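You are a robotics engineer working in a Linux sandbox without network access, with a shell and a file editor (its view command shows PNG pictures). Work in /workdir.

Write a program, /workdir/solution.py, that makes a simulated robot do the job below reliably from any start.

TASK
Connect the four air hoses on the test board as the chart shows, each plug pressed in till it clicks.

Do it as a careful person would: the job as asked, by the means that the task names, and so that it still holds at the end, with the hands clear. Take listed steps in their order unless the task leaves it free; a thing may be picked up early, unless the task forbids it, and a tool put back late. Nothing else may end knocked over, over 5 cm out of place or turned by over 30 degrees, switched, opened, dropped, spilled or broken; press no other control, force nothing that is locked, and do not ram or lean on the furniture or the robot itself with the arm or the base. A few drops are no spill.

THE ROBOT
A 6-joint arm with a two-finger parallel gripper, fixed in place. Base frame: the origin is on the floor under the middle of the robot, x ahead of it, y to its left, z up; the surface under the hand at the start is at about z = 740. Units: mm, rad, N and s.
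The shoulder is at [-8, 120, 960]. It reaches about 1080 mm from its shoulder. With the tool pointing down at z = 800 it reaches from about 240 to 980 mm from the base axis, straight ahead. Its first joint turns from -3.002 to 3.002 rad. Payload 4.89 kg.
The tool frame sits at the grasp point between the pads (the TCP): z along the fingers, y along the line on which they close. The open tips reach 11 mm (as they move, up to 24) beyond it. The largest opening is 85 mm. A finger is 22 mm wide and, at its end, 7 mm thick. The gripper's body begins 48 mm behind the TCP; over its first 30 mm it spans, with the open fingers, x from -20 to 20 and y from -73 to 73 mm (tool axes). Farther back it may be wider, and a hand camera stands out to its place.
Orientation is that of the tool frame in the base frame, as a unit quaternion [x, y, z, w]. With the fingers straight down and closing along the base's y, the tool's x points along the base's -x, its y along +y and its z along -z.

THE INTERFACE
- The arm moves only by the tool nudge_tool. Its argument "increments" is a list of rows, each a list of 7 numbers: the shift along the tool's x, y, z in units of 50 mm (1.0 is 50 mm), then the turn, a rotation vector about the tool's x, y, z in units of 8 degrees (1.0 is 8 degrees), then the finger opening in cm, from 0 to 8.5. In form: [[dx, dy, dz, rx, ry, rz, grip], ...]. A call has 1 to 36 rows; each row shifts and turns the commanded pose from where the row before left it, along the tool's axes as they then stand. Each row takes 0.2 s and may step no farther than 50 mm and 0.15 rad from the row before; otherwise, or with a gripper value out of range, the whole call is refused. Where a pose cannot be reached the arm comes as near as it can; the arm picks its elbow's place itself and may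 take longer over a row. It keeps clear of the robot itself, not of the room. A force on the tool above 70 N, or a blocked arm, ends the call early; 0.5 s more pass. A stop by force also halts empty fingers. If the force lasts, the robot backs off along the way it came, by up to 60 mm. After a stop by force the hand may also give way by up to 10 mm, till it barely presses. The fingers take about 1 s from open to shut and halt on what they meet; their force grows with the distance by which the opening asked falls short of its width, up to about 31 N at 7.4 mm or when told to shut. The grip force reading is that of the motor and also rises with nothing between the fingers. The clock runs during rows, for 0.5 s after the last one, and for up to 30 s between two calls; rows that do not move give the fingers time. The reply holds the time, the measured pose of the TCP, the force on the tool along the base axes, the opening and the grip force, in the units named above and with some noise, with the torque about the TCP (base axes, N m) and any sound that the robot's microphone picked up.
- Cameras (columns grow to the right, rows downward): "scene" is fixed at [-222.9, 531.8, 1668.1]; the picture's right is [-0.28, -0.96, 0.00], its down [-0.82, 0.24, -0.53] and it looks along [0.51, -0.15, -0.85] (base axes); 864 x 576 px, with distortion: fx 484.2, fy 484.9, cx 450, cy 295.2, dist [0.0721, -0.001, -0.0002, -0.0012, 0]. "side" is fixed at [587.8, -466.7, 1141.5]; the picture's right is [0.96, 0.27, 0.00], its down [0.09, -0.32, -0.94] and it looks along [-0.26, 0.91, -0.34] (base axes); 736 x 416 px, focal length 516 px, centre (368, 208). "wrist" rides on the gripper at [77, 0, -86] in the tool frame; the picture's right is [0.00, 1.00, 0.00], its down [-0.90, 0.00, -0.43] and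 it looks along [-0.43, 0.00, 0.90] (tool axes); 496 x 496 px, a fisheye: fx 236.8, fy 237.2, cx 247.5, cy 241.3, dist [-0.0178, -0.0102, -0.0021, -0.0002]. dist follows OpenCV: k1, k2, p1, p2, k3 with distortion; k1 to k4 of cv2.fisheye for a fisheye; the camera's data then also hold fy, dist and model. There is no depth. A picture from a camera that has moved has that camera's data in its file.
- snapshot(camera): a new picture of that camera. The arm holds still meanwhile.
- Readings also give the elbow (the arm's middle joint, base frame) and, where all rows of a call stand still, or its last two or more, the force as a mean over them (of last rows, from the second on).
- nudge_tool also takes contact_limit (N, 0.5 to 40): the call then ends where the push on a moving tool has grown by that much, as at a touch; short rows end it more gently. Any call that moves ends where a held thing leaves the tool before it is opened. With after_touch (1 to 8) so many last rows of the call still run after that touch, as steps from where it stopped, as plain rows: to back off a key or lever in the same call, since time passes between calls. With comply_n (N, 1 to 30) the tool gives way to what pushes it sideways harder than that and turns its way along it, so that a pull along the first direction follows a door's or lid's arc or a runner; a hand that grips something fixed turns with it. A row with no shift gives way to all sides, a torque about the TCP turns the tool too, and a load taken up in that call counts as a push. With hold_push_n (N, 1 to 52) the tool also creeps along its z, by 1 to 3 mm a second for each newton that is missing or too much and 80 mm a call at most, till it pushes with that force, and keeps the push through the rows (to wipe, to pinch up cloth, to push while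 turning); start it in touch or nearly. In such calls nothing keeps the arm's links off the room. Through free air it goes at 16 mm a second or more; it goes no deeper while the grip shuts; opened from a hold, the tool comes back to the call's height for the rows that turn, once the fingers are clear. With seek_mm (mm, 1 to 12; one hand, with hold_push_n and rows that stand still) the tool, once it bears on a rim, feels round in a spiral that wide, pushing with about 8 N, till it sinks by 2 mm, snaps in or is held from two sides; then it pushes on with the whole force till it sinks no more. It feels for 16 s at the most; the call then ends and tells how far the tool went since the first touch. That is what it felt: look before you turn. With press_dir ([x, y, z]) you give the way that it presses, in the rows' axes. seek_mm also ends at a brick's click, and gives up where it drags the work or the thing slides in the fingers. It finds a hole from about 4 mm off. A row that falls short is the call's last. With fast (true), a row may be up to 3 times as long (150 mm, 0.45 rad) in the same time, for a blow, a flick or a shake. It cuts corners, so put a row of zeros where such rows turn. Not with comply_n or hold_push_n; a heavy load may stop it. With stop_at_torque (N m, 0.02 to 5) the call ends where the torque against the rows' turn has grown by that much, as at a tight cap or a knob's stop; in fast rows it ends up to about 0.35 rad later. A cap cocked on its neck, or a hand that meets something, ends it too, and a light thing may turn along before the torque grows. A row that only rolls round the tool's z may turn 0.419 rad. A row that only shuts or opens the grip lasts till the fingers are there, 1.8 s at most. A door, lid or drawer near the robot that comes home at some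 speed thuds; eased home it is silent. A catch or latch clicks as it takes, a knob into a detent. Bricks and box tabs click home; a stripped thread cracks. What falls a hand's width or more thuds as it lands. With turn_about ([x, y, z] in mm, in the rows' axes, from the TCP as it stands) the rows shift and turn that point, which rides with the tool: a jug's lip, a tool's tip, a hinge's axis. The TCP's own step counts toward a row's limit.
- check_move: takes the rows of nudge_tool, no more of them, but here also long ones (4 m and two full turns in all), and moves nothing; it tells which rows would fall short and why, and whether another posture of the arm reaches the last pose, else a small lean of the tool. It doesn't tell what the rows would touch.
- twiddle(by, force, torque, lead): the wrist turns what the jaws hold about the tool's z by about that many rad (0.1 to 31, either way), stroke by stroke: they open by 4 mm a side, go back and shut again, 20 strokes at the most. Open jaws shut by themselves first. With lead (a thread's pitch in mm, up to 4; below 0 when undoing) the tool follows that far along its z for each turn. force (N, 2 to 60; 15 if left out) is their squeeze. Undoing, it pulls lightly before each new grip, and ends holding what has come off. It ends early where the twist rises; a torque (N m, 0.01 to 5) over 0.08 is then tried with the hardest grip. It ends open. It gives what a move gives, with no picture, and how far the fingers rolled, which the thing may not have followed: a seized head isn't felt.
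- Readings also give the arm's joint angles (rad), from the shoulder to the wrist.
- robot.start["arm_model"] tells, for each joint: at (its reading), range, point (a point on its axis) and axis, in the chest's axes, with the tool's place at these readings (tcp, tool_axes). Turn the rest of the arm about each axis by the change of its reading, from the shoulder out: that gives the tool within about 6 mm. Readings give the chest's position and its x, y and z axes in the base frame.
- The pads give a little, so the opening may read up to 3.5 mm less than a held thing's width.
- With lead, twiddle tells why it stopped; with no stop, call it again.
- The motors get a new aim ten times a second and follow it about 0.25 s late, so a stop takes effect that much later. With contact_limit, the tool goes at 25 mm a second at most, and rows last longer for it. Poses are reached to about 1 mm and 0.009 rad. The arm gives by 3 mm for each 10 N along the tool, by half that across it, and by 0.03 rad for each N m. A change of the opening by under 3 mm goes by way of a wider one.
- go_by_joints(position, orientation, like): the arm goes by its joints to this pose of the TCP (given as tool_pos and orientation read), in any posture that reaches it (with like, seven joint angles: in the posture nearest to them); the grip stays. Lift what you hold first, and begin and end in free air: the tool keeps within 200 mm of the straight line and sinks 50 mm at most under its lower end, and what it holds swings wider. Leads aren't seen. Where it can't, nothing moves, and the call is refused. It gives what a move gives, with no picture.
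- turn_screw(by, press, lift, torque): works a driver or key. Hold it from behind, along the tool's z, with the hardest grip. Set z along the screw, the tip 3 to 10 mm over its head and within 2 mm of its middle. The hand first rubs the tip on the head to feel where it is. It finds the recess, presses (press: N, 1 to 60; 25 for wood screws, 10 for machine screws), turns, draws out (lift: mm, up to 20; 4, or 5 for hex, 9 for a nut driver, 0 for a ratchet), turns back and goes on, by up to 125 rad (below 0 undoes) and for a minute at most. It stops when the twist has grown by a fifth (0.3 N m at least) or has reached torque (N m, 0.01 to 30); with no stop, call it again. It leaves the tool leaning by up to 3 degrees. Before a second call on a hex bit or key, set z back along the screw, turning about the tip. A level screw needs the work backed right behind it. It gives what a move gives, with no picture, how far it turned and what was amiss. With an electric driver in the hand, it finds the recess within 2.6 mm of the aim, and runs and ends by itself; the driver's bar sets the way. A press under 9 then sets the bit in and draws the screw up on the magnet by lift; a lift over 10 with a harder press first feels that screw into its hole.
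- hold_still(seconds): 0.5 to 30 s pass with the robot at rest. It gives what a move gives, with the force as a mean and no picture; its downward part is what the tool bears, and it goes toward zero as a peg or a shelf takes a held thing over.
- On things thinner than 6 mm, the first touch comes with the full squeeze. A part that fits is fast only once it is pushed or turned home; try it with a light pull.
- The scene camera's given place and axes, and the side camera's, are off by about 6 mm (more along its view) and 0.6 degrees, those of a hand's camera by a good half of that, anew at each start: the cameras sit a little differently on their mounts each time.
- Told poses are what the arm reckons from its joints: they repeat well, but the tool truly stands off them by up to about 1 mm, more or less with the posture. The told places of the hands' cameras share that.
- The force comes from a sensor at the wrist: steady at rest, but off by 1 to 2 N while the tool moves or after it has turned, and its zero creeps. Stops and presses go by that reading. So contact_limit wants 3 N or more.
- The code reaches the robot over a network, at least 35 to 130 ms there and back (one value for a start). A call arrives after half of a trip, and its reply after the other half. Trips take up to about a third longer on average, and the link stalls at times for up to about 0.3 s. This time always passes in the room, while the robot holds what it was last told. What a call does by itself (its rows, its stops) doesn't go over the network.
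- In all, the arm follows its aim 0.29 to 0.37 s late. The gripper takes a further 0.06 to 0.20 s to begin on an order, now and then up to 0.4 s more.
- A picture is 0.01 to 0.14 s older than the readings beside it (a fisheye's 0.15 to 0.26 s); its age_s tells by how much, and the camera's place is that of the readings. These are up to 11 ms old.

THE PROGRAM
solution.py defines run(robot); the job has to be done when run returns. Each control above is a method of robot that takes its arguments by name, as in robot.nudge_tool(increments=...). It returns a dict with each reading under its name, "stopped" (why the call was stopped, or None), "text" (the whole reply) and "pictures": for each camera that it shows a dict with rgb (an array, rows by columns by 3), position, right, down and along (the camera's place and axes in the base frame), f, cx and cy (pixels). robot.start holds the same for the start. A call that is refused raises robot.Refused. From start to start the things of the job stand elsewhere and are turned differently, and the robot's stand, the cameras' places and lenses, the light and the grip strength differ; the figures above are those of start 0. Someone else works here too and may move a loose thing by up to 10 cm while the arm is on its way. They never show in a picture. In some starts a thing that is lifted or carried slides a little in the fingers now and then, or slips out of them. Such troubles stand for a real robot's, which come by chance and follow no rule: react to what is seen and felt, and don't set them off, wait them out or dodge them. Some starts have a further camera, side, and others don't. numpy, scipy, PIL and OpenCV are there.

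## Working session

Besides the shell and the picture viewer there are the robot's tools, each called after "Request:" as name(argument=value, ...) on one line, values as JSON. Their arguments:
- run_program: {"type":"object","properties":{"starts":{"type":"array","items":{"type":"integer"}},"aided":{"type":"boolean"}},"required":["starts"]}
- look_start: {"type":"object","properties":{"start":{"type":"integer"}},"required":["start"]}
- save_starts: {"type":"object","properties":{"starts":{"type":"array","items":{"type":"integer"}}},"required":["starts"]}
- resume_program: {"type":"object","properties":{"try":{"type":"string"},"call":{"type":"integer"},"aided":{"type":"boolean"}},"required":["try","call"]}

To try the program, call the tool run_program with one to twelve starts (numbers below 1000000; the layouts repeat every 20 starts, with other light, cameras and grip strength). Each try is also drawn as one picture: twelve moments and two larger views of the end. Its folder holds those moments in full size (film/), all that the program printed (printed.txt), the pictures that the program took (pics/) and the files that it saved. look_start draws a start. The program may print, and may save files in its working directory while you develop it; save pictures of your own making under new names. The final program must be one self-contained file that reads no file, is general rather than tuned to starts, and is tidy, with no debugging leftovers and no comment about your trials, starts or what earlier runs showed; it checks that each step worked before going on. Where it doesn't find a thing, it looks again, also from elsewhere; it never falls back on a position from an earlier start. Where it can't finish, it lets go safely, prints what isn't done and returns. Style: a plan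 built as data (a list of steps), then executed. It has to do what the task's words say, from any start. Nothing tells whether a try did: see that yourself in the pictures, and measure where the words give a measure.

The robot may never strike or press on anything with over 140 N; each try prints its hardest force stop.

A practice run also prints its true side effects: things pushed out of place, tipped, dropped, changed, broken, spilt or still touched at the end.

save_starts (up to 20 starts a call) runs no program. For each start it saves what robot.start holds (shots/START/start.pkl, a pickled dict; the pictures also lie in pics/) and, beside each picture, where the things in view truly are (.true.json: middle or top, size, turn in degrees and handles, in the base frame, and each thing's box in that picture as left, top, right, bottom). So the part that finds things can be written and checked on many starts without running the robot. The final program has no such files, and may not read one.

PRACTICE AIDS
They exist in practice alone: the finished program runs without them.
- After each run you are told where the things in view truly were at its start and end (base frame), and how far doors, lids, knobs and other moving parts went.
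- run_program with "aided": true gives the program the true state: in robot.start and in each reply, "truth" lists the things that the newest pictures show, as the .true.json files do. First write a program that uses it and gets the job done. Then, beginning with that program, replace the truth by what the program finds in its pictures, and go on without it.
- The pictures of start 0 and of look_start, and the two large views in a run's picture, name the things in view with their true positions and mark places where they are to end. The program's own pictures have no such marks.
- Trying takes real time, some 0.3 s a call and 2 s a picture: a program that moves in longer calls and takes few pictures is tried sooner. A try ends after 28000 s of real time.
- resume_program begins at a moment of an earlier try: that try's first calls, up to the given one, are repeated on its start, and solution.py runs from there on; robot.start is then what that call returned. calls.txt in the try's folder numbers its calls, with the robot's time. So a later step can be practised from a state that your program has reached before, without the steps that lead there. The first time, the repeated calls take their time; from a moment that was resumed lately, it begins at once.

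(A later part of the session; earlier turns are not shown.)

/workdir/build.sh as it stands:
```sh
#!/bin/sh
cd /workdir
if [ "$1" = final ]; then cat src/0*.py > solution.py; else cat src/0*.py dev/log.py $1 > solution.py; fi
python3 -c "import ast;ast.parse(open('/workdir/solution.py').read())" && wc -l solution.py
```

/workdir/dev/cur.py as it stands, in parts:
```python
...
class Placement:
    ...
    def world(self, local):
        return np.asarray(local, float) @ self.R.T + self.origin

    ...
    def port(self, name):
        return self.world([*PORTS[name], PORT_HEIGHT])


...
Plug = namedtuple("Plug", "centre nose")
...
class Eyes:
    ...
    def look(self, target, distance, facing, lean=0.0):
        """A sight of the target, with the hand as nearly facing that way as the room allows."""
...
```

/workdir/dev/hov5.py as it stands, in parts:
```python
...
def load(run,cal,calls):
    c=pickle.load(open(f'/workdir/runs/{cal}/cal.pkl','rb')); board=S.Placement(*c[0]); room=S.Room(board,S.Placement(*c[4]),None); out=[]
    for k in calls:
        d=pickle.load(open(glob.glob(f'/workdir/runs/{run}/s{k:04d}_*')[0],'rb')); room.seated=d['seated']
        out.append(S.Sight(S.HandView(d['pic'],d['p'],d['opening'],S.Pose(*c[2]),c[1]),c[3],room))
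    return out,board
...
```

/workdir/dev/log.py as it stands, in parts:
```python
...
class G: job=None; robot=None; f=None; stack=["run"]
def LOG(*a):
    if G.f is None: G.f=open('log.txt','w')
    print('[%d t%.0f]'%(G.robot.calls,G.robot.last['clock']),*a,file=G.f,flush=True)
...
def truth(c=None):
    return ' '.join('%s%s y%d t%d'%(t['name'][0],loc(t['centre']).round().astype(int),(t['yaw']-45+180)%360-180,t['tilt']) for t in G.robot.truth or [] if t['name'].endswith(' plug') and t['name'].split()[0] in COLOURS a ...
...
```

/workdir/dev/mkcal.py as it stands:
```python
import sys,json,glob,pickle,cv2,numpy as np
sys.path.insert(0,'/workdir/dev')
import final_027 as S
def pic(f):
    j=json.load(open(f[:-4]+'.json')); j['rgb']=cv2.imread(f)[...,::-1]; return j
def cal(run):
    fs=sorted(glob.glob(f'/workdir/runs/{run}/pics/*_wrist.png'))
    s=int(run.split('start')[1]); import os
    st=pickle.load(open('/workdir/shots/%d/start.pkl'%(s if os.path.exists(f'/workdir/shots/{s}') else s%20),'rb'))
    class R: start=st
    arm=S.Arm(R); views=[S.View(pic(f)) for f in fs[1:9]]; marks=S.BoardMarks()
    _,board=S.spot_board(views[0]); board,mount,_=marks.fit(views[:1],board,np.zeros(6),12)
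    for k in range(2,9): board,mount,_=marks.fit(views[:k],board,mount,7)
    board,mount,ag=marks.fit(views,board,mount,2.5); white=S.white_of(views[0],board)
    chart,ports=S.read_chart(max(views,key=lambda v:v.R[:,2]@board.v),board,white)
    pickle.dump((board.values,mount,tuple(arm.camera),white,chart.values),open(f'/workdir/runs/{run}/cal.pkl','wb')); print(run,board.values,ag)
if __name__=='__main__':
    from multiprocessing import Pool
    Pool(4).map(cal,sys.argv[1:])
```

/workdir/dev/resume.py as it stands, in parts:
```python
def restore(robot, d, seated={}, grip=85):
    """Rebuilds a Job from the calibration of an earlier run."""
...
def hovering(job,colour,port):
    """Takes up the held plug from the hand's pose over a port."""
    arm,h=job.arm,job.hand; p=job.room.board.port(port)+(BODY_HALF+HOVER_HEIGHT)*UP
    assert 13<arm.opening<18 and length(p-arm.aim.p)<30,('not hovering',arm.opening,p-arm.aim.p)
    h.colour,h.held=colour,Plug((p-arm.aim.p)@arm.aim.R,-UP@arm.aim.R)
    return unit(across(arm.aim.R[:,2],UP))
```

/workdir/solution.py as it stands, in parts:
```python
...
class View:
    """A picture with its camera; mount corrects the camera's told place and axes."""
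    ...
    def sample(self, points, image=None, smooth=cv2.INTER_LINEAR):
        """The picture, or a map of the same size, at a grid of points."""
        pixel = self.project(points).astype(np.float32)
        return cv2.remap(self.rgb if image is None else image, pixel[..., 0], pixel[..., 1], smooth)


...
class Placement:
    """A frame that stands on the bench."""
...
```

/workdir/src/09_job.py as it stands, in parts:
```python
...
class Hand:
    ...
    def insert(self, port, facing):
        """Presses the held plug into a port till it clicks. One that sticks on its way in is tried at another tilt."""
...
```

Request:
resume_program(try="034_start63", call=336, aided=true)

```text
start 63: the program ran to its end; ended at 778 s after 78 calls; force stops 0; side effects: none; picture: runs/036_start63/film.png
truly, at the start (base frame, mm): blue air hose middle [807.0, 107.0, 743.0]; blue plug middle [683.0, 115.0, 747.0], turned -79.0 degrees; blue plug middle [694.0, 56.0, 747.0], turned -79.0 degrees; yellow air hose middle [212.0, 563.0, 743.0]; yellow plug middle [101.0, 509.0, 747.0], turned -50.0 degrees; yellow plug middle [139.0, 463.0, 747.0], turned -50.0 degrees; red air hose middle [164.0, 779.0, 743.0]; red plug middle [65.0, 706.0, 747.0], turned -40.0 degrees; red plug middle [111.0, 667.0, 747.0], turned -40.0 degrees; green air hose middle [525.0, 168.0, 743.0]; green plug middle [413.0, 182.0, 747.0], turned -26.0 degrees; green plug middle [466.0, 156.0, 747.0], turned -26.0 degrees; hose chart middle [719.0, 516.0, 873.0], turned -53.0 degrees
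truly, at the end (base frame, mm): blue air hose middle [807.0, 107.0, 743.0]; blue plug middle [683.0, 115.0, 747.0], turned -79.0 degrees; blue plug middle [694.0, 56.0, 747.0], turned -79.0 degrees; yellow air hose middle [318.0, 483.0, 849.0]; yellow plug middle [376.0, 574.0, 804.0], turned 91.0 degrees; yellow plug middle [375.0, 375.0, 803.0], turned 128.0 degrees; red air hose middle [530.0, 294.0, 831.0]; red plug middle [616.0, 334.0, 803.0], turned -127.0 degrees; red plug middle [417.0, 332.0, 804.0], turned 39.0 degrees; green air hose middle [524.0, 298.0, 813.0]; green plug middle [549.0, 401.0, 804.0], turned -170.0 degrees; green plug middle [460.0, 289.0, 803.0], turned -27.0 degrees; hose chart middle [719.0, 516.0, 873.0], turned -53.0 degrees
```

```bash
cd /workdir && cut -c1-240 runs/035_*/log.txt
```

```text
cut: 'runs/035_*/log.txt': No such file or directory
```

```bash
cd /workdir && cut -c1-240 runs/036_*/log.txt; ./build.sh final; awk 'length>120' solution.py | wc -l; grep -n -i -E "debug|pickle|open\(|imwrite|truth|earlier run|TODO|LOG\(" solution.py; python3 - <<'E'
import ast,re
s=open('/workdir/solution.py').read(); t=ast.parse(s)
names=set()
for n in ast.walk(t):
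    if isinstance(n,(ast.FunctionDef,ast.ClassDef)): names.add(n.name)
    if isinstance(n,ast.Name) and isinstance(n.ctx,ast.Store): names.add(n.id)
    if isinstance(n,ast.Attribute) and isinstance(n.ctx,ast.Store): names.add(n.attr)
    if isinstance(n,ast.alias): names.add(n.asname or n.name)
print('used once:',[n for n in names if len(re.findall(r'\b'+re.escape(n)+r'\b',s))<2])
E
sed -n '/def source/,/def press/p;/def insert/,/def unplug/p' solution.py; rm -rf dev/src_037; cp -r src dev/src_037; cp solution.py dev/final_037.py; md5sum solution.py
```

```text
[2 t667]     held: axial 4.7 side -0.2 skew -3.0 expect [169.6 141.9  92.3] r[168 146  94] y167 t13 r[30  0 65] y-6 t1
[4 t670]      carry -> None F [-0.8  0.7  0.5] open 16.5
[6 t674]      carry -> None F [ 0.3  0.4 -0. ] open 16.5
[6 t674]     ! mouth {'r': 0, 'g': 0, 'b': 0, 'y': 24} -> red 0 
[14 t685]     press -> 12.1  16.1:-0/0 14.1:-1/0 12.4:-1/0 12.3:1/1 12.2:4/1 12.1:8/1 | off [0.3 0.4] open 16.5
[28 t704]     press -> 11.9  16.0:0/0 13.8:1/0 12.5:-0/0 12.2:0/1 12.0:4/0 12.0:7/1 11.9:9/1 | off [0.1 0.1] open 16.5
[38 t718]     press -> 11.4  16.4:-0/1 14.4:-0/0 13.2:0/0 11.6:2/1 11.5:3/1 11.4:8/2 | off [0.1 0.1] open 16.5
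[50 t734]     press -> 11.7  15.9:-1/1 13.8:-1/1 12.8:-1/1 11.8:1/1 11.8:4/2 11.8:7/1 11.7:10/1 | off [0.1 0.3] open 16.5
[67 t759]     press -> 3.9  16.0:0/0 14.2:-0/1 13.2:-0/1 11.4:1/0 10.3:1/1 9.0:2/2 8.2:4/2 7.7:5/2 5.6:3/0 5.1:5/1 4.7:7/1 3.9:9/2 | off [-0.2 -0. ] open 16.5
[69 t762]     press -> 3.0  3.3:12/2 3.0:13/2 | off [-0.2 -0. ] open 16.5
[71 t765]     ! press  snap [157.8 156.5  86.1] F [ 0.6  0.1 10. ] 16.5
[71 t765]     press -> -0.9  0.4:11/2 -0.9:11/1 | off [-0.5 -0. ] open 16.5
[78 t777] b[372  35   8] y-124 t90 b[421   1   8] y-124 t90 y[-170  142   65] y46 t1 y[-30   0  64] y83 t0 r[169 142  64] y-172 t1 r[30  0 65] y-6 t1 g[ 74 142  65] y145 t0 g[91  0 64] y-72 t2
1839 solution.py
0
384:                light=np.log(cv2.GaussianBlur(top.mean(2), (0, 0), 2.5 / step)))
used once: ['run']
    def source(self, colour):
        """Where a hose comes from: between those of its plugs that are not held."""
        room = self.room
        ends = [room.board.port(port) for port in room.seats(colour)] + [plug.centre for plug in room.loose[colour]]
        return np.mean(ends[:1 if colour == self.colour else 2] or [room.board.origin], 0)

    def drop_slack(self, place):
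        """Lets slack of the held hose that lies on the port drop beside the block. Gives the last sight."""
        room, hover, trail = self.room, self.arm.aim, unit(across(self.source(self.colour) - place, UP))
        sight, detours = self.eyes.sight(), []
        for side in [60 * room.board.R @ heading(angle) for angle in np.arange(8) * np.pi / 4]:
            course = [shifted(hover, by) for by in (60 * UP, side + 60 * UP, side - 10 * UP, -10 * UP, 0 * UP)]
            if room.gap(np.linspace(place, place + side, 7) + 25 * UP).min() > 20:
                cost = (room.support(place + 0.7 * side) - room.board.origin[2]) / 50 + abs(unit(side) @ trail)
                detours.append((cost + self.planner.costs([course], 16)[0], course))
        for _, course in cheapest(detours)[:4]:
            if len(hose_at_mouth([sight], self.colour, place)) > HOSE_AREA and self.arm.can_reach(*course):
                self.carry(course)
                sight = self.eyes.sight()
        return sight

    def hose_on_port(self, place, facing, sight):
        """(colour, points) of the hose that lies most in the way. One high in the air shifts as the camera moves."""
        def most():
            return max(((colour, hose_at_mouth(sights, colour, place, height))
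                        for colour in COLOURS for height in (2.0, 6.0, 10.0)), key=lambda found: len(found[1]))

        hover, sights = self.arm.aim, [sight]
        poses = [shifted(hover, side * np.cross(UP, facing) + 25 * UP) for side in (25, -25)]
        for _, pose in cheapest(zip(self.planner.costs([[pose] for pose in poses], 16), poses)):
            if len(most()[1]) > HOSE_AREA and self.arm.can_reach(pose):
                self.carry([pose])
                sights.append(self.eyes.sight())
        if sights[1:]:
            self.carry([hover])
        return most()

    def sweeps(self, place, facing, colour, points):
        """(cost, direction, course) for the ways in which the held plug's nose can push a hose off a port."""
        low = shifted(seat_pose(self.held, place, facing), SWEEP_HEIGHT * UP)
        home, found = unit(across(self.source(colour) - place, UP)), []
        for way in [heading(angle) for angle in np.arange(16) * np.pi / 8]:
            along, beside, _ = ((points - place) @ frame(UP, way)).T
            met = along[np.abs(beside) < 3]
            if len(met) > 4 and self.room.support(place + (met.min() - 9) * way) > place[2] - 2:
                course = [shifted(low, reach * way + rise * UP)
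                          for reach, rise in ((met.min() - 7, 20), (met.min() - 7, 0), (32, 0), (32, 25))]
                found.append((np.ptp(met) / 8 - way @ home + self.planner.costs([course], 16)[0], way, course))
        return cheapest(found)

    def clear_mouth(self, place, facing):
        """With the plug over a port: gets hoses off its mouth, and sees how the plug lies between the fingers."""
        hover, sight, swept = self.arm.aim, self.drop_slack(place), []
        self.held = held_plug(sight, self.colour, self.held)
        for _ in range(3):
            colour, points = self.hose_on_port(place, facing, sight)
            sweeps = self.sweeps(place, facing, colour, points) if len(points) > HOSE_AREA else []
            for _, way, course in sweeps:
                if all(angle_between(way, old) > 0.7 for old in swept) and self.arm.can_reach(*course):
                    break
            else:
                return
            for part in (course[:2], course[2:3], [course[3], hover]):
                self.carry(part)
            sight = self.eyes.sight()
            self.held = held_plug(sight, self.colour, self.held)
            swept.append(way)

    def press(self, seat, unloaded, limit):
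    def insert(self, port, facing):
        """Presses the held plug into a port till it clicks. One that sticks on its way in is tried at another tilt."""
        arm, place, snaps = self.arm, self.room.board.port(port), self.arm.times_heard("snap")
        self.clear_mouth(place, facing)
        for ahead, beside in TIP_GUESSES:
            for tilt in TILT_GUESSES:
                seat = seat_pose(displaced(self.held, ahead, tilt), place + beside * np.cross(UP, facing), facing)
                seat = self.planner.clear_seat(seat, port)
                if seat is None:
                    break
                entered = self.probe(seat)
                if arm.times_heard("snap") > snaps:
                    self.room.seated[port], self.facings[port] = self.colour, facing
                    return self.let_go(28, 35)
                arm.move(shifted(arm.aim, (seat.p[2] + RIM_HEIGHT + 6 - arm.pose.p[2]) * UP), step=4, rest=1)
                self.check_grip()
                if not entered:
                    break
            else:
                raise Trouble(f"the {self.colour} plug sticks in {port} and does not click")
        raise Trouble(f"the {self.colour} plug does not find the mouth of {port}")

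    def unplug(self, port, height=0.0):
39316659c477a0a08b46fa69ef7fdbc6  solution.py
```

```bash
cd /workdir && cat > dev/e15.py <<'E'
def run(robot):
    job=restore(robot,'027_start51',{'B':'yellow','PUSH OUT':'yellow','CLAMP OPEN':'green','D':'green'},0); b=job.room.board
    facing=hovering(job,'red','C'); job.room.loose['red']=[Plug(b.world([-260,0,7]),-b.u)]
    job.hand.insert('C',facing)
    G.stack.append('after')
    job.eyes.look(b.port('C'),220,b.v,0.3); G.robot.snapshot(camera='wrist'); LOG(truth())
E
./build.sh "dev/resume.py dev/e15.py"
```

```text
1973 solution.py
```

Request:
resume_program(try="027_start51", call=321, aided=true)

```text
start 51: the program ran to its end; ended at 789 s after 45 calls; force stops 0; side effects: none; picture: runs/037_start51/film.png
truly, at the start (base frame, mm): blue air hose middle [853.0, 134.0, 743.0]; blue plug middle [746.0, 72.0, 747.0], turned -46.0 degrees; blue plug middle [788.0, 29.0, 747.0], turned -46.0 degrees; yellow air hose middle [360.0, 582.0, 744.0]; yellow plug middle [248.0, 542.0, 747.0], turned -64.0 degrees; yellow plug middle [274.0, 488.0, 747.0], turned -64.0 degrees; red air hose middle [261.0, 605.0, 743.0]; red plug middle [139.0, 617.0, 747.0], turned -82.0 degrees; red plug middle [147.0, 558.0, 747.0], turned -82.0 degrees; green air hose middle [789.0, 265.0, 743.0]; green plug middle [671.0, 228.0, 747.0], turned -58.0 degrees; green plug middle [702.0, 177.0, 747.0], turned -58.0 degrees
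truly, at the end (base frame, mm): blue air hose middle [853.0, 134.0, 743.0]; blue plug middle [746.0, 72.0, 747.0], turned -46.0 degrees; blue plug middle [788.0, 29.0, 747.0], turned -46.0 degrees; yellow air hose middle [534.0, 518.0, 819.0]; yellow plug middle [482.0, 610.0, 803.0], turned 152.0 degrees; yellow plug middle [481.0, 410.0, 804.0], turned 0.0 degrees; red air hose middle [445.0, 467.0, 799.0]; red plug middle [276.0, 494.0, 747.0], turned -103.0 degrees; red plug middle [523.0, 368.0, 803.0], turned 39.0 degrees; green air hose middle [586.0, 391.0, 811.0]; green plug middle [566.0, 326.0, 803.0], turned -116.0 degrees; green plug middle [656.0, 436.0, 804.0], turned 171.0 degrees; hose chart middle [738.0, 701.0, 873.0], turned -47.0 degrees
```

```bash
cd /workdir && d=$(ls -d runs/*_start51 | tail -1); echo $d; cut -c1-240 $d/log.txt; ./build.sh final; md5sum solution.py
```

```text
runs/037_start51
[2 t724]     held: axial -3.8 side -0.9 skew 0.6 expect [ 30.1   0.9 100.9] r[-233  -85    6] y-151 t87 r[30  1 99] y-6 t3
[4 t728]      carry -> None F [-0.4 -0.1 -0.3] open 16.0
[7 t732]      carry -> None F [ 0.1  0.2 -0.5] open 16.0
[9 t735]      carry -> None F [ 0.3 -0.2 -0.6] open 16.0
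[9 t735]     ! mouth {'r': 0, 'g': 189, 'b': 0, 'y': 0} -> green 140 [-1.6 -4.6 10. ]
[9 t735]     ! sweeps [('-0.4', '67°'), ('-0.1', '90°'), ('0.2', '45°'), ('0.5', '112°'), ('0.8', '22°'), ('1.4', '135°'), ('1.5', '-89°'), ('1.5', '-67°'), ('1.5', '-112°'), ('1.9', '-134°'), ('1.9', '-44°'), ('2.1', '-179°'), ('2.2', '-15
[11 t738]     carry -> None F [ 0.1 -0.3  0.8] open 16.0
[12 t740]     carry -> None F [ 0.1  0.3 -0.3] open 16.0
[13 t744]     carry -> None F [ 0.4  0.2 -0.4] open 16.0
[14 t744]     held: axial 0.3 side -0.2 skew 0.3 expect [ 30.3   1.4 100.5] r[-234  -86    7] y-149 t87 r[30  1 99] y-6 t3
[16 t747]      carry -> None F [-0.1 -0.5 -0.5] open 16.0
[18 t750]      carry -> None F [-0.8  0.5  0. ] open 16.0
[18 t750]     ! mouth {'r': 0, 'g': 59, 'b': 0, 'y': 0} -> red 0 
[34 t772]     press -> 5.3  16.5:1/0 14.4:0/0 13.1:0/0 12.3:0/0 10.4:1/2 10.0:2/1 9.2:4/3 7.2:4/2 6.6:4/1 5.6:7/1 5.3:8/2 | off [-0. -0.] open 16.0
[38 t778]     ! press  snap [45.3 -1.2 83.2] F [-0.4  0.2  9. ] 16.0
[38 t778]     press -> 0.8  4.8:10/2 4.2:12/1 1.8:11/2 0.8:10/0 | off [-0.2 -0. ] open 16.0
[45 t788] b[397 -51   6] y-91 t90 b[457 -52   6] y-91 t90 y[-171  142   62] y107 t1 y[-30   0  63] y-45 t1 r[-234  -86    6] y-148 t87 r[30  0 62] y-6 t1 g[90  1 62] y-161 t1 g[ 75 142  63] y126 t1
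1839 solution.py
39316659c477a0a08b46fa69ef7fdbc6  solution.py
```

```bash
cd /workdir && md5sum solution.py dev/final_037.py && ls runs | tail -6 && ls runs | sed 's/.*_start//' | sort -n | uniq | tr '\n' ' '
```

```text
39316659c477a0a08b46fa69ef7fdbc6  solution.py
39316659c477a0a08b46fa69ef7fdbc6  dev/final_037.py
034_start71
034_start72
034_start74
034_start82
036_start63
037_start51
0 1 2 3 4 5 6 7 8 9 10 11 12 13 14 15 16 17 18 19 20 21 22 23 24 25 26 27 28 29 30 31 32 33 34 35 36 37 38 39 40 41 42 43 44 45 46 47 48 49 50 51 52 53 54 55 56 57 58 59 62 63 66 68 71 72 74 82 
```

Request:
run_program(starts=[60,61,64,65,67,69,70,73,76,77,83,91])

```text
start 60: the program ran to its end; ended at 982 s after 454 calls; force stops 0; side effects: none; picture: runs/038_start60/film.png
truly, at the start (base frame, mm): blue air hose middle [681.0, 184.0, 743.0]; blue plug middle [571.0, 129.0, 747.0], turned -49.0 degrees; blue plug middle [610.0, 83.0, 747.0], turned -49.0 degrees; yellow air hose middle [109.0, 581.0, 743.0]; yellow plug middle [22.0, 494.0, 747.0], turned -31.0 degrees; yellow plug middle [73.0, 463.0, 747.0], turned -31.0 degrees; red air hose middle [3.0, 692.0, 743.0]; red plug middle [-59.0, 585.0, 747.0], turned -16.0 degrees; red plug middle [-1.0, 569.0, 747.0], turned -16.0 degrees; green air hose middle [527.0, 168.0, 743.0]; green plug middle [422.0, 104.0, 747.0], turned -45.0 degrees; green plug middle [464.0, 62.0, 747.0], turned -45.0 degrees; hose chart middle [541.0, 622.0, 873.0], turned -53.0 degrees
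truly, at the end (base frame, mm): blue air hose middle [284.0, 518.0, 843.0]; blue plug middle [262.0, 417.0, 803.0], turned -139.0 degrees; blue plug middle [372.0, 507.0, 803.0], turned 30.0 degrees; yellow air hose middle [249.0, 487.0, 820.0]; yellow plug middle [305.0, 574.0, 803.0], turned 100.0 degrees; yellow plug middle [304.0, 375.0, 804.0], turned 150.0 degrees; red air hose middle [457.0, 299.0, 837.0]; red plug middle [546.0, 333.0, 804.0], turned -118.0 degrees; red plug middle [347.0, 332.0, 804.0], turned 39.0 degrees; green air hose middle [431.0, 381.0, 813.0]; green plug middle [389.0, 290.0, 803.0], turned -149.0 degrees; green plug middle [479.0, 401.0, 804.0], turned 128.0 degrees; hose chart middle [541.0, 622.0, 873.0], turned -53.0 degrees
All four hoses are connected.

start 61: the program ran to its end; ended at 1035 s after 498 calls; force stops 0; side effects: none; picture: runs/038_start61/film.png
truly, at the start (base frame, mm): blue air hose middle [587.0, 73.0, 743.0]; blue plug middle [518.0, -30.0, 747.0], turned -19.0 degrees; blue plug middle [575.0, -50.0, 747.0], turned -19.0 degrees; yellow air hose middle [152.0, 452.0, 743.0]; yellow plug middle [42.0, 395.0, 747.0], turned -48.0 degrees; yellow plug middle [82.0, 350.0, 747.0], turned -48.0 degrees; red air hose middle [89.0, 672.0, 743.0]; red plug middle [6.0, 581.0, 747.0], turned -28.0 degrees; red plug middle [59.0, 553.0, 747.0], turned -28.0 degrees; green air hose middle [488.0, 164.0, 750.0]; green plug middle [414.0, 67.0, 747.0], turned -22.0 degrees; green plug middle [470.0, 44.0, 747.0], turned -22.0 degrees; coil carton middle [-120.0, 771.0, 755.0], turned -50.0 degrees; seal tin middle [-194.0, 711.0, 750.0], turned -35.0 degrees
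truly, at the end (base frame, mm): blue air hose middle [280.0, 424.0, 820.0]; blue plug middle [373.0, 436.0, 803.0], turned -62.0 degrees; blue plug middle [262.0, 347.0, 803.0], turned 82.0 degrees; yellow air hose middle [245.0, 417.0, 823.0]; yellow plug middle [304.0, 304.0, 803.0], turned -20.0 degrees; yellow plug middle [305.0, 503.0, 803.0], turned 91.0 degrees; red air hose middle [453.0, 228.0, 812.0]; red plug middle [347.0, 262.0, 803.0], turned 171.0 degrees; red plug middle [546.0, 263.0, 804.0], turned -153.0 degrees; green air hose middle [405.0, 316.0, 802.0]; green plug middle [389.0, 219.0, 804.0], turned -150.0 degrees; green plug middle [479.0, 330.0, 804.0], turned 129.0 degrees; hose chart middle [505.0, 592.0, 873.0], turned -44.0 degrees
All four hoses are connected.

start 64: the program ran to its end; ended at 961 s after 475 calls; force stops 0; side effects: none; picture: runs/038_start64/film.png
truly, at the start (base frame, mm): blue air hose middle [663.0, 170.0, 743.0]; blue plug middle [567.0, 92.0, 747.0], turned -37.0 degrees; blue plug middle [615.0, 57.0, 747.0], turned -37.0 degrees; yellow air hose middle [147.0, 653.0, 743.0]; yellow plug middle [81.0, 548.0, 747.0], turned -18.0 degrees; yellow plug middle [138.0, 529.0, 747.0], turned -18.0 degrees; red air hose middle [163.0, 830.0, 743.0]; red plug middle [42.0, 804.0, 747.0], turned -63.0 degrees; red plug middle [69.0, 750.0, 747.0], turned -63.0 degrees; green air hose middle [544.0, 286.0, 743.0]; green plug middle [419.0, 271.0, 747.0], turned -58.0 degrees; green plug middle [451.0, 221.0, 747.0], turned -58.0 degrees
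truly, at the end (base frame, mm): blue air hose middle [323.0, 597.0, 803.0]; blue plug middle [297.0, 523.0, 804.0], turned 42.0 degrees; blue plug middle [408.0, 613.0, 803.0], turned -99.0 degrees; yellow air hose middle [288.0, 594.0, 815.0]; yellow plug middle [339.0, 481.0, 804.0], turned -56.0 degrees; yellow plug middle [341.0, 680.0, 804.0], turned 90.0 degrees; red air hose middle [490.0, 488.0, 822.0]; red plug middle [581.0, 440.0, 803.0], turned 0.0 degrees; red plug middle [382.0, 439.0, 803.0], turned -29.0 degrees; green air hose middle [494.0, 425.0, 888.0]; green plug middle [424.0, 396.0, 803.0], turned 173.0 degrees; green plug middle [514.0, 507.0, 803.0], turned 180.0 degrees; hose chart middle [665.0, 638.0, 873.0], turned -58.0 degrees
All four hoses are connected.

start 65: the program ran to its end; ended at 1069 s after 492 calls; force stops 0; side effects: none; picture: runs/038_start65/film.png
truly, at the start (base frame, mm): blue air hose middle [713.0, 68.0, 743.0]; blue plug middle [617.0, -10.0, 747.0], turned -36.0 degrees; blue plug middle [665.0, -46.0, 747.0], turned -37.0 degrees; yellow air hose middle [257.0, 590.0, 745.0]; yellow plug middle [179.0, 496.0, 747.0], turned -24.0 degrees; yellow plug middle [233.0, 466.0, 747.0], turned -28.0 degrees; red air hose middle [219.0, 610.0, 743.0]; red plug middle [100.0, 586.0, 747.0], turned -65.0 degrees; red plug middle [121.0, 532.0, 747.0], turned -58.0 degrees; green air hose middle [731.0, 133.0, 744.0]; green plug middle [600.0, 117.0, 747.0], turned -72.0 degrees; green plug middle [640.0, 60.0, 747.0], turned -69.0 degrees
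truly, at the end (base frame, mm): blue air hose middle [378.0, 364.0, 826.0]; blue plug middle [443.0, 436.0, 803.0], turned 29.0 degrees; blue plug middle [332.0, 346.0, 804.0], turned -39.0 degrees; yellow air hose middle [426.0, 408.0, 819.0]; yellow plug middle [376.0, 504.0, 804.0], turned 132.0 degrees; yellow plug middle [375.0, 304.0, 803.0], turned 39.0 degrees; red air hose middle [500.0, 307.0, 820.0]; red plug middle [417.0, 262.0, 803.0], turned 38.0 degrees; red plug middle [616.0, 263.0, 804.0], turned -149.0 degrees; green air hose middle [548.0, 248.0, 808.0]; green plug middle [549.0, 330.0, 803.0], turned -150.0 degrees; green plug middle [460.0, 219.0, 803.0], turned 59.0 degrees; hose chart middle [591.0, 620.0, 873.0], turned -39.0 degrees
All four hoses are connected.

start 67: the program ran to its end; ended at 1159 s after 545 calls; force stops 0; side effects: none; picture: runs/038_start67/film.png
truly, at the start (base frame, mm): blue air hose middle [740.0, 241.0, 743.0]; blue plug middle [634.0, 178.0, 747.0], turned -45.0 degrees; blue plug middle [676.0, 136.0, 747.0], turned -45.0 degrees; yellow air hose middle [242.0, 657.0, 743.0]; yellow plug middle [148.0, 609.0, 747.0], turned -72.0 degrees; yellow plug middle [167.0, 552.0, 747.0], turned -72.0 degrees; red air hose middle [211.0, 893.0, 743.0]; red plug middle [105.0, 830.0, 747.0], turned -45.0 degrees; red plug middle [148.0, 788.0, 747.0], turned -45.0 degrees; green air hose middle [574.0, 324.0, 743.0]; green plug middle [473.0, 253.0, 747.0], turned -41.0 degrees; green plug middle [518.0, 214.0, 747.0], turned -41.0 degrees
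truly, at the end (base frame, mm): blue air hose middle [354.0, 610.0, 813.0]; blue plug middle [443.0, 648.0, 803.0], turned 60.0 degrees; blue plug middle [332.0, 559.0, 803.0], turned -9.0 degrees; yellow air hose middle [323.0, 613.0, 818.0]; yellow plug middle [375.0, 516.0, 803.0], turned -70.0 degrees; yellow plug middle [376.0, 716.0, 803.0], turned 70.0 degrees; red air hose middle [522.0, 501.0, 821.0]; red plug middle [417.0, 474.0, 804.0], turned -29.0 degrees; red plug middle [617.0, 476.0, 803.0], turned -120.0 degrees; green air hose middle [501.0, 522.0, 814.0]; green plug middle [460.0, 432.0, 804.0], turned -151.0 degrees; green plug middle [550.0, 542.0, 803.0], turned 139.0 degrees; hose chart middle [637.0, 791.0, 873.0], turned -49.0 degrees
connect['red', 1]: the red plug had to be laid down for a better grasp
connect['blue', 2]: the blue plug had to be laid down for a better grasp
All four hoses are connected.

start 69: the program ran to its end; ended at 1178 s after 555 calls; force stops 0; side effects: none; picture: runs/038_start69/film.png
truly, at the start (base frame, mm): blue air hose middle [719.0, 198.0, 743.0]; blue plug middle [596.0, 196.0, 747.0], turned -75.0 degrees; blue plug middle [612.0, 138.0, 747.0], turned -75.0 degrees; yellow air hose middle [195.0, 566.0, 748.0]; yellow plug middle [130.0, 472.0, 747.0], turned -33.0 degrees; yellow plug middle [180.0, 439.0, 747.0], turned -33.0 degrees; red air hose middle [243.0, 702.0, 743.0]; red plug middle [123.0, 689.0, 747.0], turned -74.0 degrees; red plug middle [140.0, 631.0, 747.0], turned -74.0 degrees; green air hose middle [610.0, 246.0, 743.0]; green plug middle [496.0, 215.0, 747.0], turned -68.0 degrees; green plug middle [518.0, 160.0, 747.0], turned -68.0 degrees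; hose chart middle [554.0, 669.0, 873.0], turned -50.0 degrees
truly, at the end (base frame, mm): blue air hose middle [327.0, 569.0, 813.0]; blue plug middle [373.0, 578.0, 803.0], turned 124.0 degrees; blue plug middle [262.0, 488.0, 804.0], turned 41.0 degrees; yellow air hose middle [243.0, 548.0, 821.0]; yellow plug middle [304.0, 446.0, 803.0], turned 6.0 degrees; yellow plug middle [305.0, 645.0, 803.0], turned 69.0 degrees; red air hose middle [426.0, 434.0, 807.0]; red plug middle [346.0, 403.0, 803.0], turned 40.0 degrees; red plug middle [546.0, 405.0, 804.0], turned -109.0 degrees; green air hose middle [485.0, 383.0, 818.0]; green plug middle [479.0, 472.0, 804.0], turned -149.0 degrees; green plug middle [389.0, 361.0, 804.0], turned -19.0 degrees; hose chart middle [554.0, 669.0, 873.0], turned -50.0 degrees
All four hoses are connected.

start 70: the program ran to its end; ended at 999 s after 457 calls; force stops 0; side effects: none; picture: runs/038_start70/film.png
truly, at the start (base frame, mm): blue air hose middle [749.0, -47.0, 743.0]; blue plug middle [626.0, -53.0, 747.0], turned -73.0 degrees; blue plug middle [643.0, -110.0, 747.0], turned -73.0 degrees; yellow air hose middle [240.0, 465.0, 743.0]; yellow plug middle [126.0, 434.0, 747.0], turned -68.0 degrees; yellow plug middle [148.0, 378.0, 747.0], turned -68.0 degrees; red air hose middle [186.0, 594.0, 743.0]; red plug middle [63.0, 584.0, 747.0], turned -71.0 degrees; red plug middle [83.0, 527.0, 747.0], turned -71.0 degrees; green air hose middle [695.0, 46.0, 743.0]; green plug middle [572.0, 62.0, 747.0], turned -83.0 degrees; green plug middle [579.0, 2.0, 747.0], turned -83.0 degrees; seal plate middle [808.0, -207.0, 756.0], turned -45.0 degrees; valve body middle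 [902.0, -102.0, 752.0], turned -48.0 degrees; hose chart middle [724.0, 436.0, 873.0], turned -60.0 degrees
truly, at the end (base frame, mm): blue air hose middle [354.0, 437.0, 829.0]; blue plug middle [332.0, 346.0, 803.0], turned -159.0 degrees; blue plug middle [443.0, 436.0, 803.0], turned 31.0 degrees; yellow air hose middle [327.0, 418.0, 808.0]; yellow plug middle [375.0, 304.0, 804.0], turned -41.0 degrees; yellow plug middle [376.0, 503.0, 804.0], turned 90.0 degrees; red air hose middle [525.0, 250.0, 810.0]; red plug middle [617.0, 263.0, 804.0], turned 110.0 degrees; red plug middle [417.0, 262.0, 804.0], turned 39.0 degrees; green air hose middle [558.0, 250.0, 821.0]; green plug middle [460.0, 219.0, 804.0], turned -121.0 degrees; green plug middle [549.0, 330.0, 803.0], turned -150.0 degrees; hose chart middle [724.0, 436.0, 873.0], turned -60.0 degrees
All four hoses are connected.

start 73: the program ran to its end; ended at 1079 s after 522 calls; force stops 0; side effects: none; picture: runs/038_start73/film.png
truly, at the start (base frame, mm): blue air hose middle [695.0, 127.0, 744.0]; blue plug middle [607.0, 43.0, 747.0], turned -36.0 degrees; blue plug middle [656.0, 8.0, 747.0], turned -30.0 degrees; yellow air hose middle [182.0, 552.0, 743.0]; yellow plug middle [67.0, 508.0, 747.0], turned -55.0 degrees; yellow plug middle [101.0, 458.0, 747.0], turned -55.0 degrees; red air hose middle [54.0, 610.0, 743.0]; red plug middle [-69.0, 617.0, 747.0], turned -79.0 degrees; red plug middle [-58.0, 558.0, 747.0], turned -79.0 degrees; green air hose middle [678.0, 210.0, 744.0]; green plug middle [556.0, 190.0, 747.0], turned -67.0 degrees; green plug middle [581.0, 134.0, 747.0], turned -64.0 degrees; hose chart middle [608.0, 609.0,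 873.0], turned -42.0 degrees
truly, at the end (base frame, mm): blue air hose middle [292.0, 477.0, 805.0]; blue plug middle [373.0, 507.0, 803.0], turned 15.0 degrees; blue plug middle [262.0, 417.0, 803.0], turned -50.0 degrees; yellow air hose middle [246.0, 490.0, 825.0]; yellow plug middle [304.0, 375.0, 803.0], turned -29.0 degrees; yellow plug middle [305.0, 574.0, 804.0], turned 79.0 degrees; red air hose middle [449.0, 310.0, 808.0]; red plug middle [546.0, 334.0, 803.0], turned 102.0 degrees; red plug middle [346.0, 333.0, 804.0], turned 40.0 degrees; green air hose middle [480.0, 315.0, 813.0]; green plug middle [479.0, 401.0, 804.0], turned -149.0 degrees; green plug middle [389.0, 291.0, 804.0], turned 50.0 degrees; hose chart middle [608.0, 609.0, 873.0], turned -42.0 degrees
All four hoses are connected.

start 76: the program ran to its end; ended at 1342 s after 596 calls; force stops 0; side effects: none; picture: runs/038_start76/film.png
truly, at the start (base frame, mm): blue air hose middle [643.0, 115.0, 743.0]; blue plug middle [550.0, 33.0, 747.0], turned -34.0 degrees; blue plug middle [600.0, -1.0, 747.0], turned -34.0 degrees; yellow air hose middle [83.0, 539.0, 745.0]; yellow plug middle [-16.0, 466.0, 747.0], turned -44.0 degrees; yellow plug middle [22.0, 435.0, 747.0], turned -43.0 degrees; red air hose middle [58.0, 583.0, 743.0]; red plug middle [-63.0, 597.0, 747.0], turned -83.0 degrees; red plug middle [-57.0, 539.0, 747.0], turned -79.0 degrees; green air hose middle [358.0, 174.0, 743.0]; green plug middle [237.0, 170.0, 747.0], turned -33.0 degrees; green plug middle [287.0, 138.0, 747.0], turned -33.0 degrees; hose chart middle [457.0, 623.0, 873.0], turned -55.0 degrees
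truly, at the end (base frame, mm): blue air hose middle [219.0, 468.0, 807.0]; blue plug middle [302.0, 507.0, 803.0], turned 30.0 degrees; blue plug middle [191.0, 417.0, 804.0], turned -19.0 degrees; yellow air hose middle [173.0, 479.0, 820.0]; yellow plug middle [233.0, 374.0, 803.0], turned 0.0 degrees; yellow plug middle [235.0, 574.0, 803.0], turned 111.0 degrees; red air hose middle [382.0, 275.0, 834.0]; red plug middle [275.0, 333.0, 803.0], turned 138.0 degrees; red plug middle [475.0, 334.0, 804.0], turned -158.0 degrees; green air hose middle [410.0, 316.0, 850.0]; green plug middle [318.0, 290.0, 803.0], turned -169.0 degrees; green plug middle [408.0, 401.0, 804.0], turned -109.0 degrees; hose chart middle [457.0, 623.0, 873.0], turned -55.0 degrees
connect['yellow', 2]: the fingers cannot get at the yellow plug
connect['yellow', 2]: the fingers cannot get at the yellow plug
connect['yellow', 2]: the fingers cannot get at the yellow plug
All four hoses are connected.

start 77: the program ran to its end; ended at 1011 s after 487 calls; force stops 0; side effects: none; picture: runs/038_start77/film.png
truly, at the start (base frame, mm): blue air hose middle [735.0, 215.0, 746.0]; blue plug middle [677.0, 106.0, 747.0], turned -21.0 degrees; blue plug middle [733.0, 92.0, 747.0], turned -11.0 degrees; yellow air hose middle [311.0, 496.0, 759.0]; yellow plug middle [200.0, 486.0, 747.0], turned -81.0 degrees; yellow plug middle [209.0, 427.0, 747.0], turned -81.0 degrees; red air hose middle [251.0, 664.0, 743.0]; red plug middle [130.0, 643.0, 747.0], turned -66.0 degrees; red plug middle [154.0, 588.0, 747.0], turned -66.0 degrees; green air hose middle [684.0, 191.0, 744.0]; green plug middle [562.0, 174.0, 747.0], turned -68.0 degrees; green plug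 middle [583.0, 118.0, 747.0], turned -68.0 degrees; hose chart middle [640.0, 725.0, 873.0], turned -47.0 degrees
truly, at the end (base frame, mm): blue air hose middle [394.0, 503.0, 808.0]; blue plug middle [479.0, 542.0, 803.0], turned 60.0 degrees; blue plug middle [367.0, 453.0, 803.0], turned -8.0 degrees; yellow air hose middle [378.0, 529.0, 807.0]; yellow plug middle [410.0, 410.0, 803.0], turned -68.0 degrees; yellow plug middle [412.0, 609.0, 804.0], turned 81.0 degrees; red air hose middle [552.0, 423.0, 844.0]; red plug middle [652.0, 369.0, 804.0], turned 9.0 degrees; red plug middle [453.0, 368.0, 803.0], turned 40.0 degrees; green air hose middle [587.0, 351.0, 811.0]; green plug middle [585.0, 436.0, 803.0], turned -151.0 degrees; green plug middle [495.0, 325.0, 804.0], turned 39.0 degrees
All four hoses are connected.

start 83: the program ran to its end; ended at 1110 s after 566 calls; force stops 0; side effects: none; picture: runs/038_start83/film.png
truly, at the start (base frame, mm): blue air hose middle [807.0, 107.0, 743.0]; blue plug middle [683.0, 115.0, 747.0], turned -79.0 degrees; blue plug middle [694.0, 56.0, 747.0], turned -79.0 degrees; yellow air hose middle [212.0, 563.0, 743.0]; yellow plug middle [101.0, 509.0, 747.0], turned -50.0 degrees; yellow plug middle [139.0, 463.0, 747.0], turned -50.0 degrees; red air hose middle [164.0, 779.0, 743.0]; red plug middle [65.0, 706.0, 747.0], turned -40.0 degrees; red plug middle [111.0, 667.0, 747.0], turned -40.0 degrees; green air hose middle [525.0, 168.0, 743.0]; green plug middle [413.0, 182.0, 747.0], turned -26.0 degrees; green plug middle [466.0, 156.0, 747.0], turned -26.0 degrees; hose chart middle [719.0, 516.0, 873.0], turned -53.0 degrees
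truly, at the end (base frame, mm): blue air hose middle [350.0, 490.0, 826.0]; blue plug middle [443.0, 507.0, 803.0], turned 30.0 degrees; blue plug middle [332.0, 417.0, 803.0], turned -19.0 degrees; yellow air hose middle [342.0, 474.0, 825.0]; yellow plug middle [376.0, 574.0, 803.0], turned 86.0 degrees; yellow plug middle [375.0, 375.0, 804.0], turned 129.0 degrees; red air hose middle [517.0, 389.0, 853.0]; red plug middle [616.0, 333.0, 804.0], turned 86.0 degrees; red plug middle [417.0, 332.0, 803.0], turned 43.0 degrees; green air hose middle [463.0, 385.0, 802.0]; green plug middle [459.0, 290.0, 804.0], turned 148.0 degrees; green plug middle [549.0, 401.0, 803.0], turned -179.0 degrees; hose chart middle [719.0, 516.0, 873.0], turned -53.0 degrees
connect['red', 2]: the fingers did not close on the red plug alone
All four hoses are connected.

start 91: the program ran to its end; ended at 1237 s after 565 calls; force stops 0; side effects: none; picture: runs/038_start91/film.png
truly, at the start (base frame, mm): blue air hose middle [853.0, 134.0, 743.0]; blue plug middle [746.0, 72.0, 747.0], turned -46.0 degrees; blue plug middle [788.0, 29.0, 747.0], turned -46.0 degrees; yellow air hose middle [360.0, 582.0, 744.0]; yellow plug middle [248.0, 542.0, 747.0], turned -64.0 degrees; yellow plug middle [274.0, 488.0, 747.0], turned -64.0 degrees; red air hose middle [261.0, 605.0, 743.0]; red plug middle [139.0, 617.0, 747.0], turned -82.0 degrees; red plug middle [147.0, 558.0, 747.0], turned -82.0 degrees; green air hose middle [789.0, 265.0, 743.0]; green plug middle [671.0, 228.0, 747.0], turned -58.0 degrees; green plug middle [702.0, 177.0, 747.0], turned -58.0 degrees
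truly, at the end (base frame, mm): blue air hose middle [466.0, 515.0, 809.0]; blue plug middle [549.0, 543.0, 803.0], turned 27.0 degrees; blue plug middle [438.0, 453.0, 803.0], turned 2.0 degrees; yellow air hose middle [539.0, 517.0, 829.0]; yellow plug middle [482.0, 609.0, 804.0], turned 178.0 degrees; yellow plug middle [481.0, 410.0, 803.0], turned 0.0 degrees; red air hose middle [627.0, 425.0, 828.0]; red plug middle [723.0, 369.0, 804.0], turned -20.0 degrees; red plug middle [523.0, 368.0, 804.0], turned 58.0 degrees; green air hose middle [587.0, 390.0, 811.0]; green plug middle [566.0, 325.0, 803.0], turned -117.0 degrees; green plug middle [656.0, 436.0, 803.0], turned 171.0 degrees; hose chart middle [738.0, 701.0, 873.0], turned -47.0 degrees
connect['green', 2]: the fingers cannot get at the green plug
All four hoses are connected.
```

```bash
cd /workdir && python3 dev/mkcal.py $(cd runs; ls -d 038_*) >/dev/null && python3 - <<'E'
import sys,glob,json,pickle,cv2,numpy as np
sys.path.insert(0,'dev')
import final_037 as S
from mkcal import pic
ims=[]
for d in sorted(glob.glob('runs/038_*')):
    c=pickle.load(open(d+'/cal.pkl','rb')); b=S.Placement(*c[0]); f=sorted(glob.glob(d+'/pics/*_wrist.png'))[-1]
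    v=S.View(pic(f),None,c[1]); u,w=np.meshgrid(np.arange(-240,240,1.2),np.arange(240,-80,-1.2))
    im=np.ascontiguousarray(v.sample(b.world(np.stack([u,w,0*u+60],-1)),smooth=cv2.INTER_CUBIC)[...,::-1]); cv2.putText(im,d[-7:],(3,14),0,0.5,(0,255,255),1); ims.append(im)
cv2.imwrite('v/m.png',np.vstack([np.hstack(ims[i:i+4]) for i in range(0,12,4)]))
E
md5sum solution.py runs/038_start60/solution.py
```

```text
39316659c477a0a08b46fa69ef7fdbc6  solution.py
39316659c477a0a08b46fa69ef7fdbc6  runs/038_start60/solution.py
```

View /workdir/v/m.png

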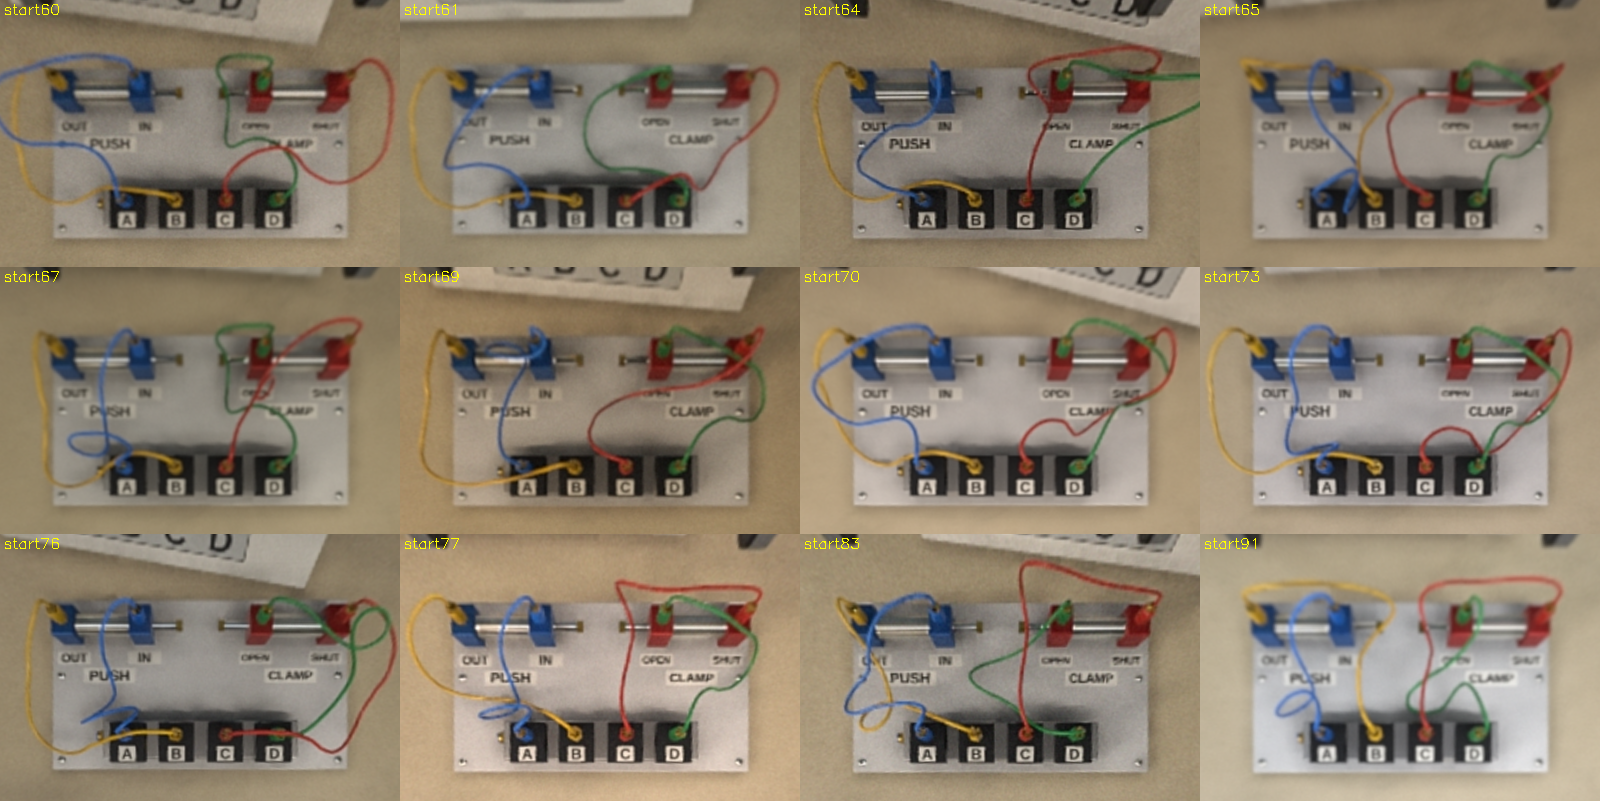

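View /workdir/runs/038_start76/film.png

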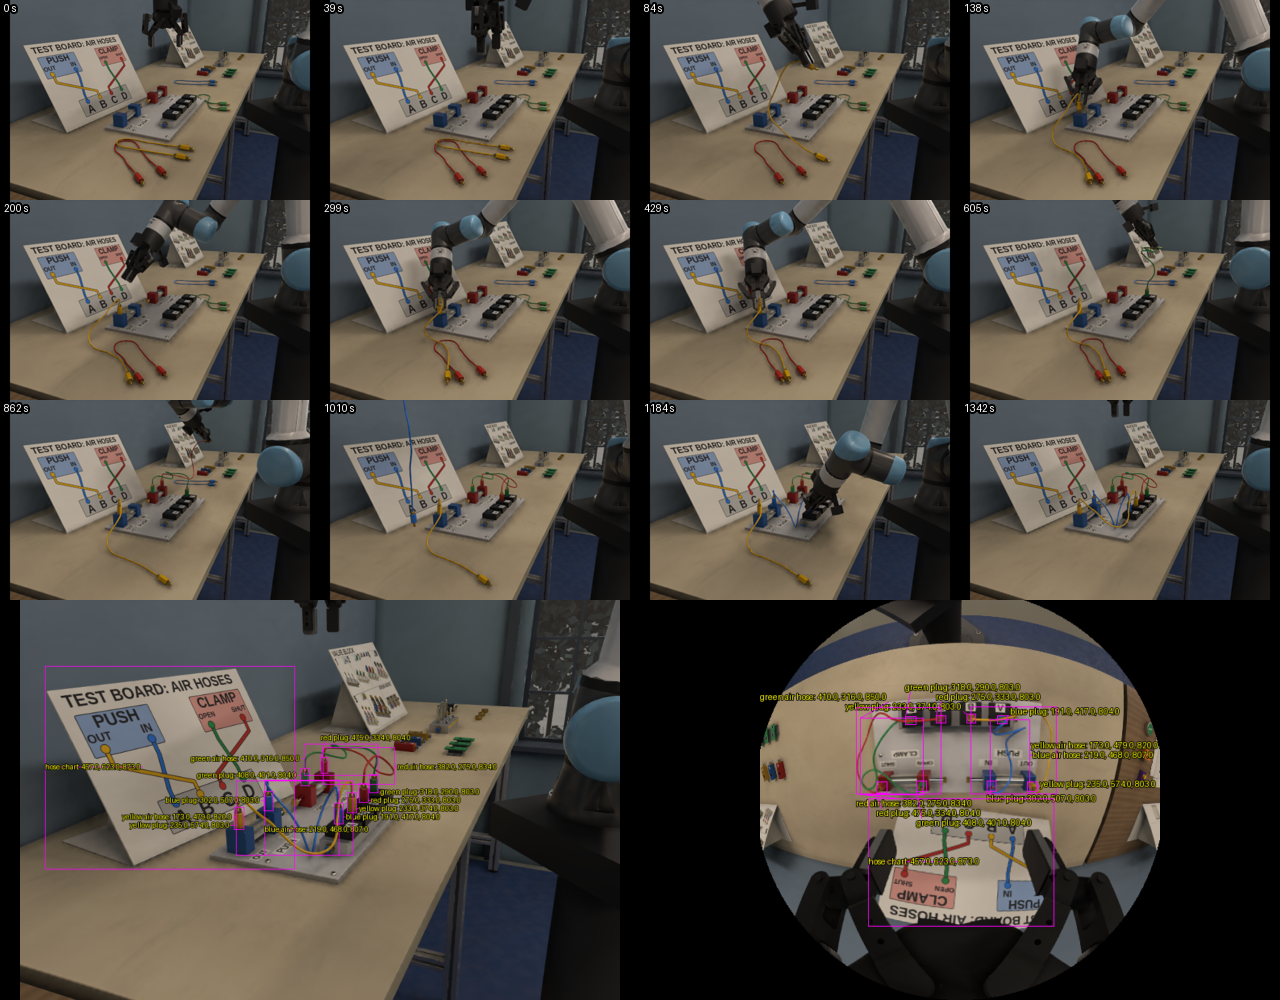

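```bash
cd /workdir && md5sum solution.py dev/final_037.py && python3 -m py_compile solution.py && echo compiled && wc -l solution.py && grep -nE "open\(|truth|imwrite|np\.load|pickle" solution.py | head
```

```text
39316659c477a0a08b46fa69ef7fdbc6  solution.py
39316659c477a0a08b46fa69ef7fdbc6  dev/final_037.py
compiled
1839 solution.py
```

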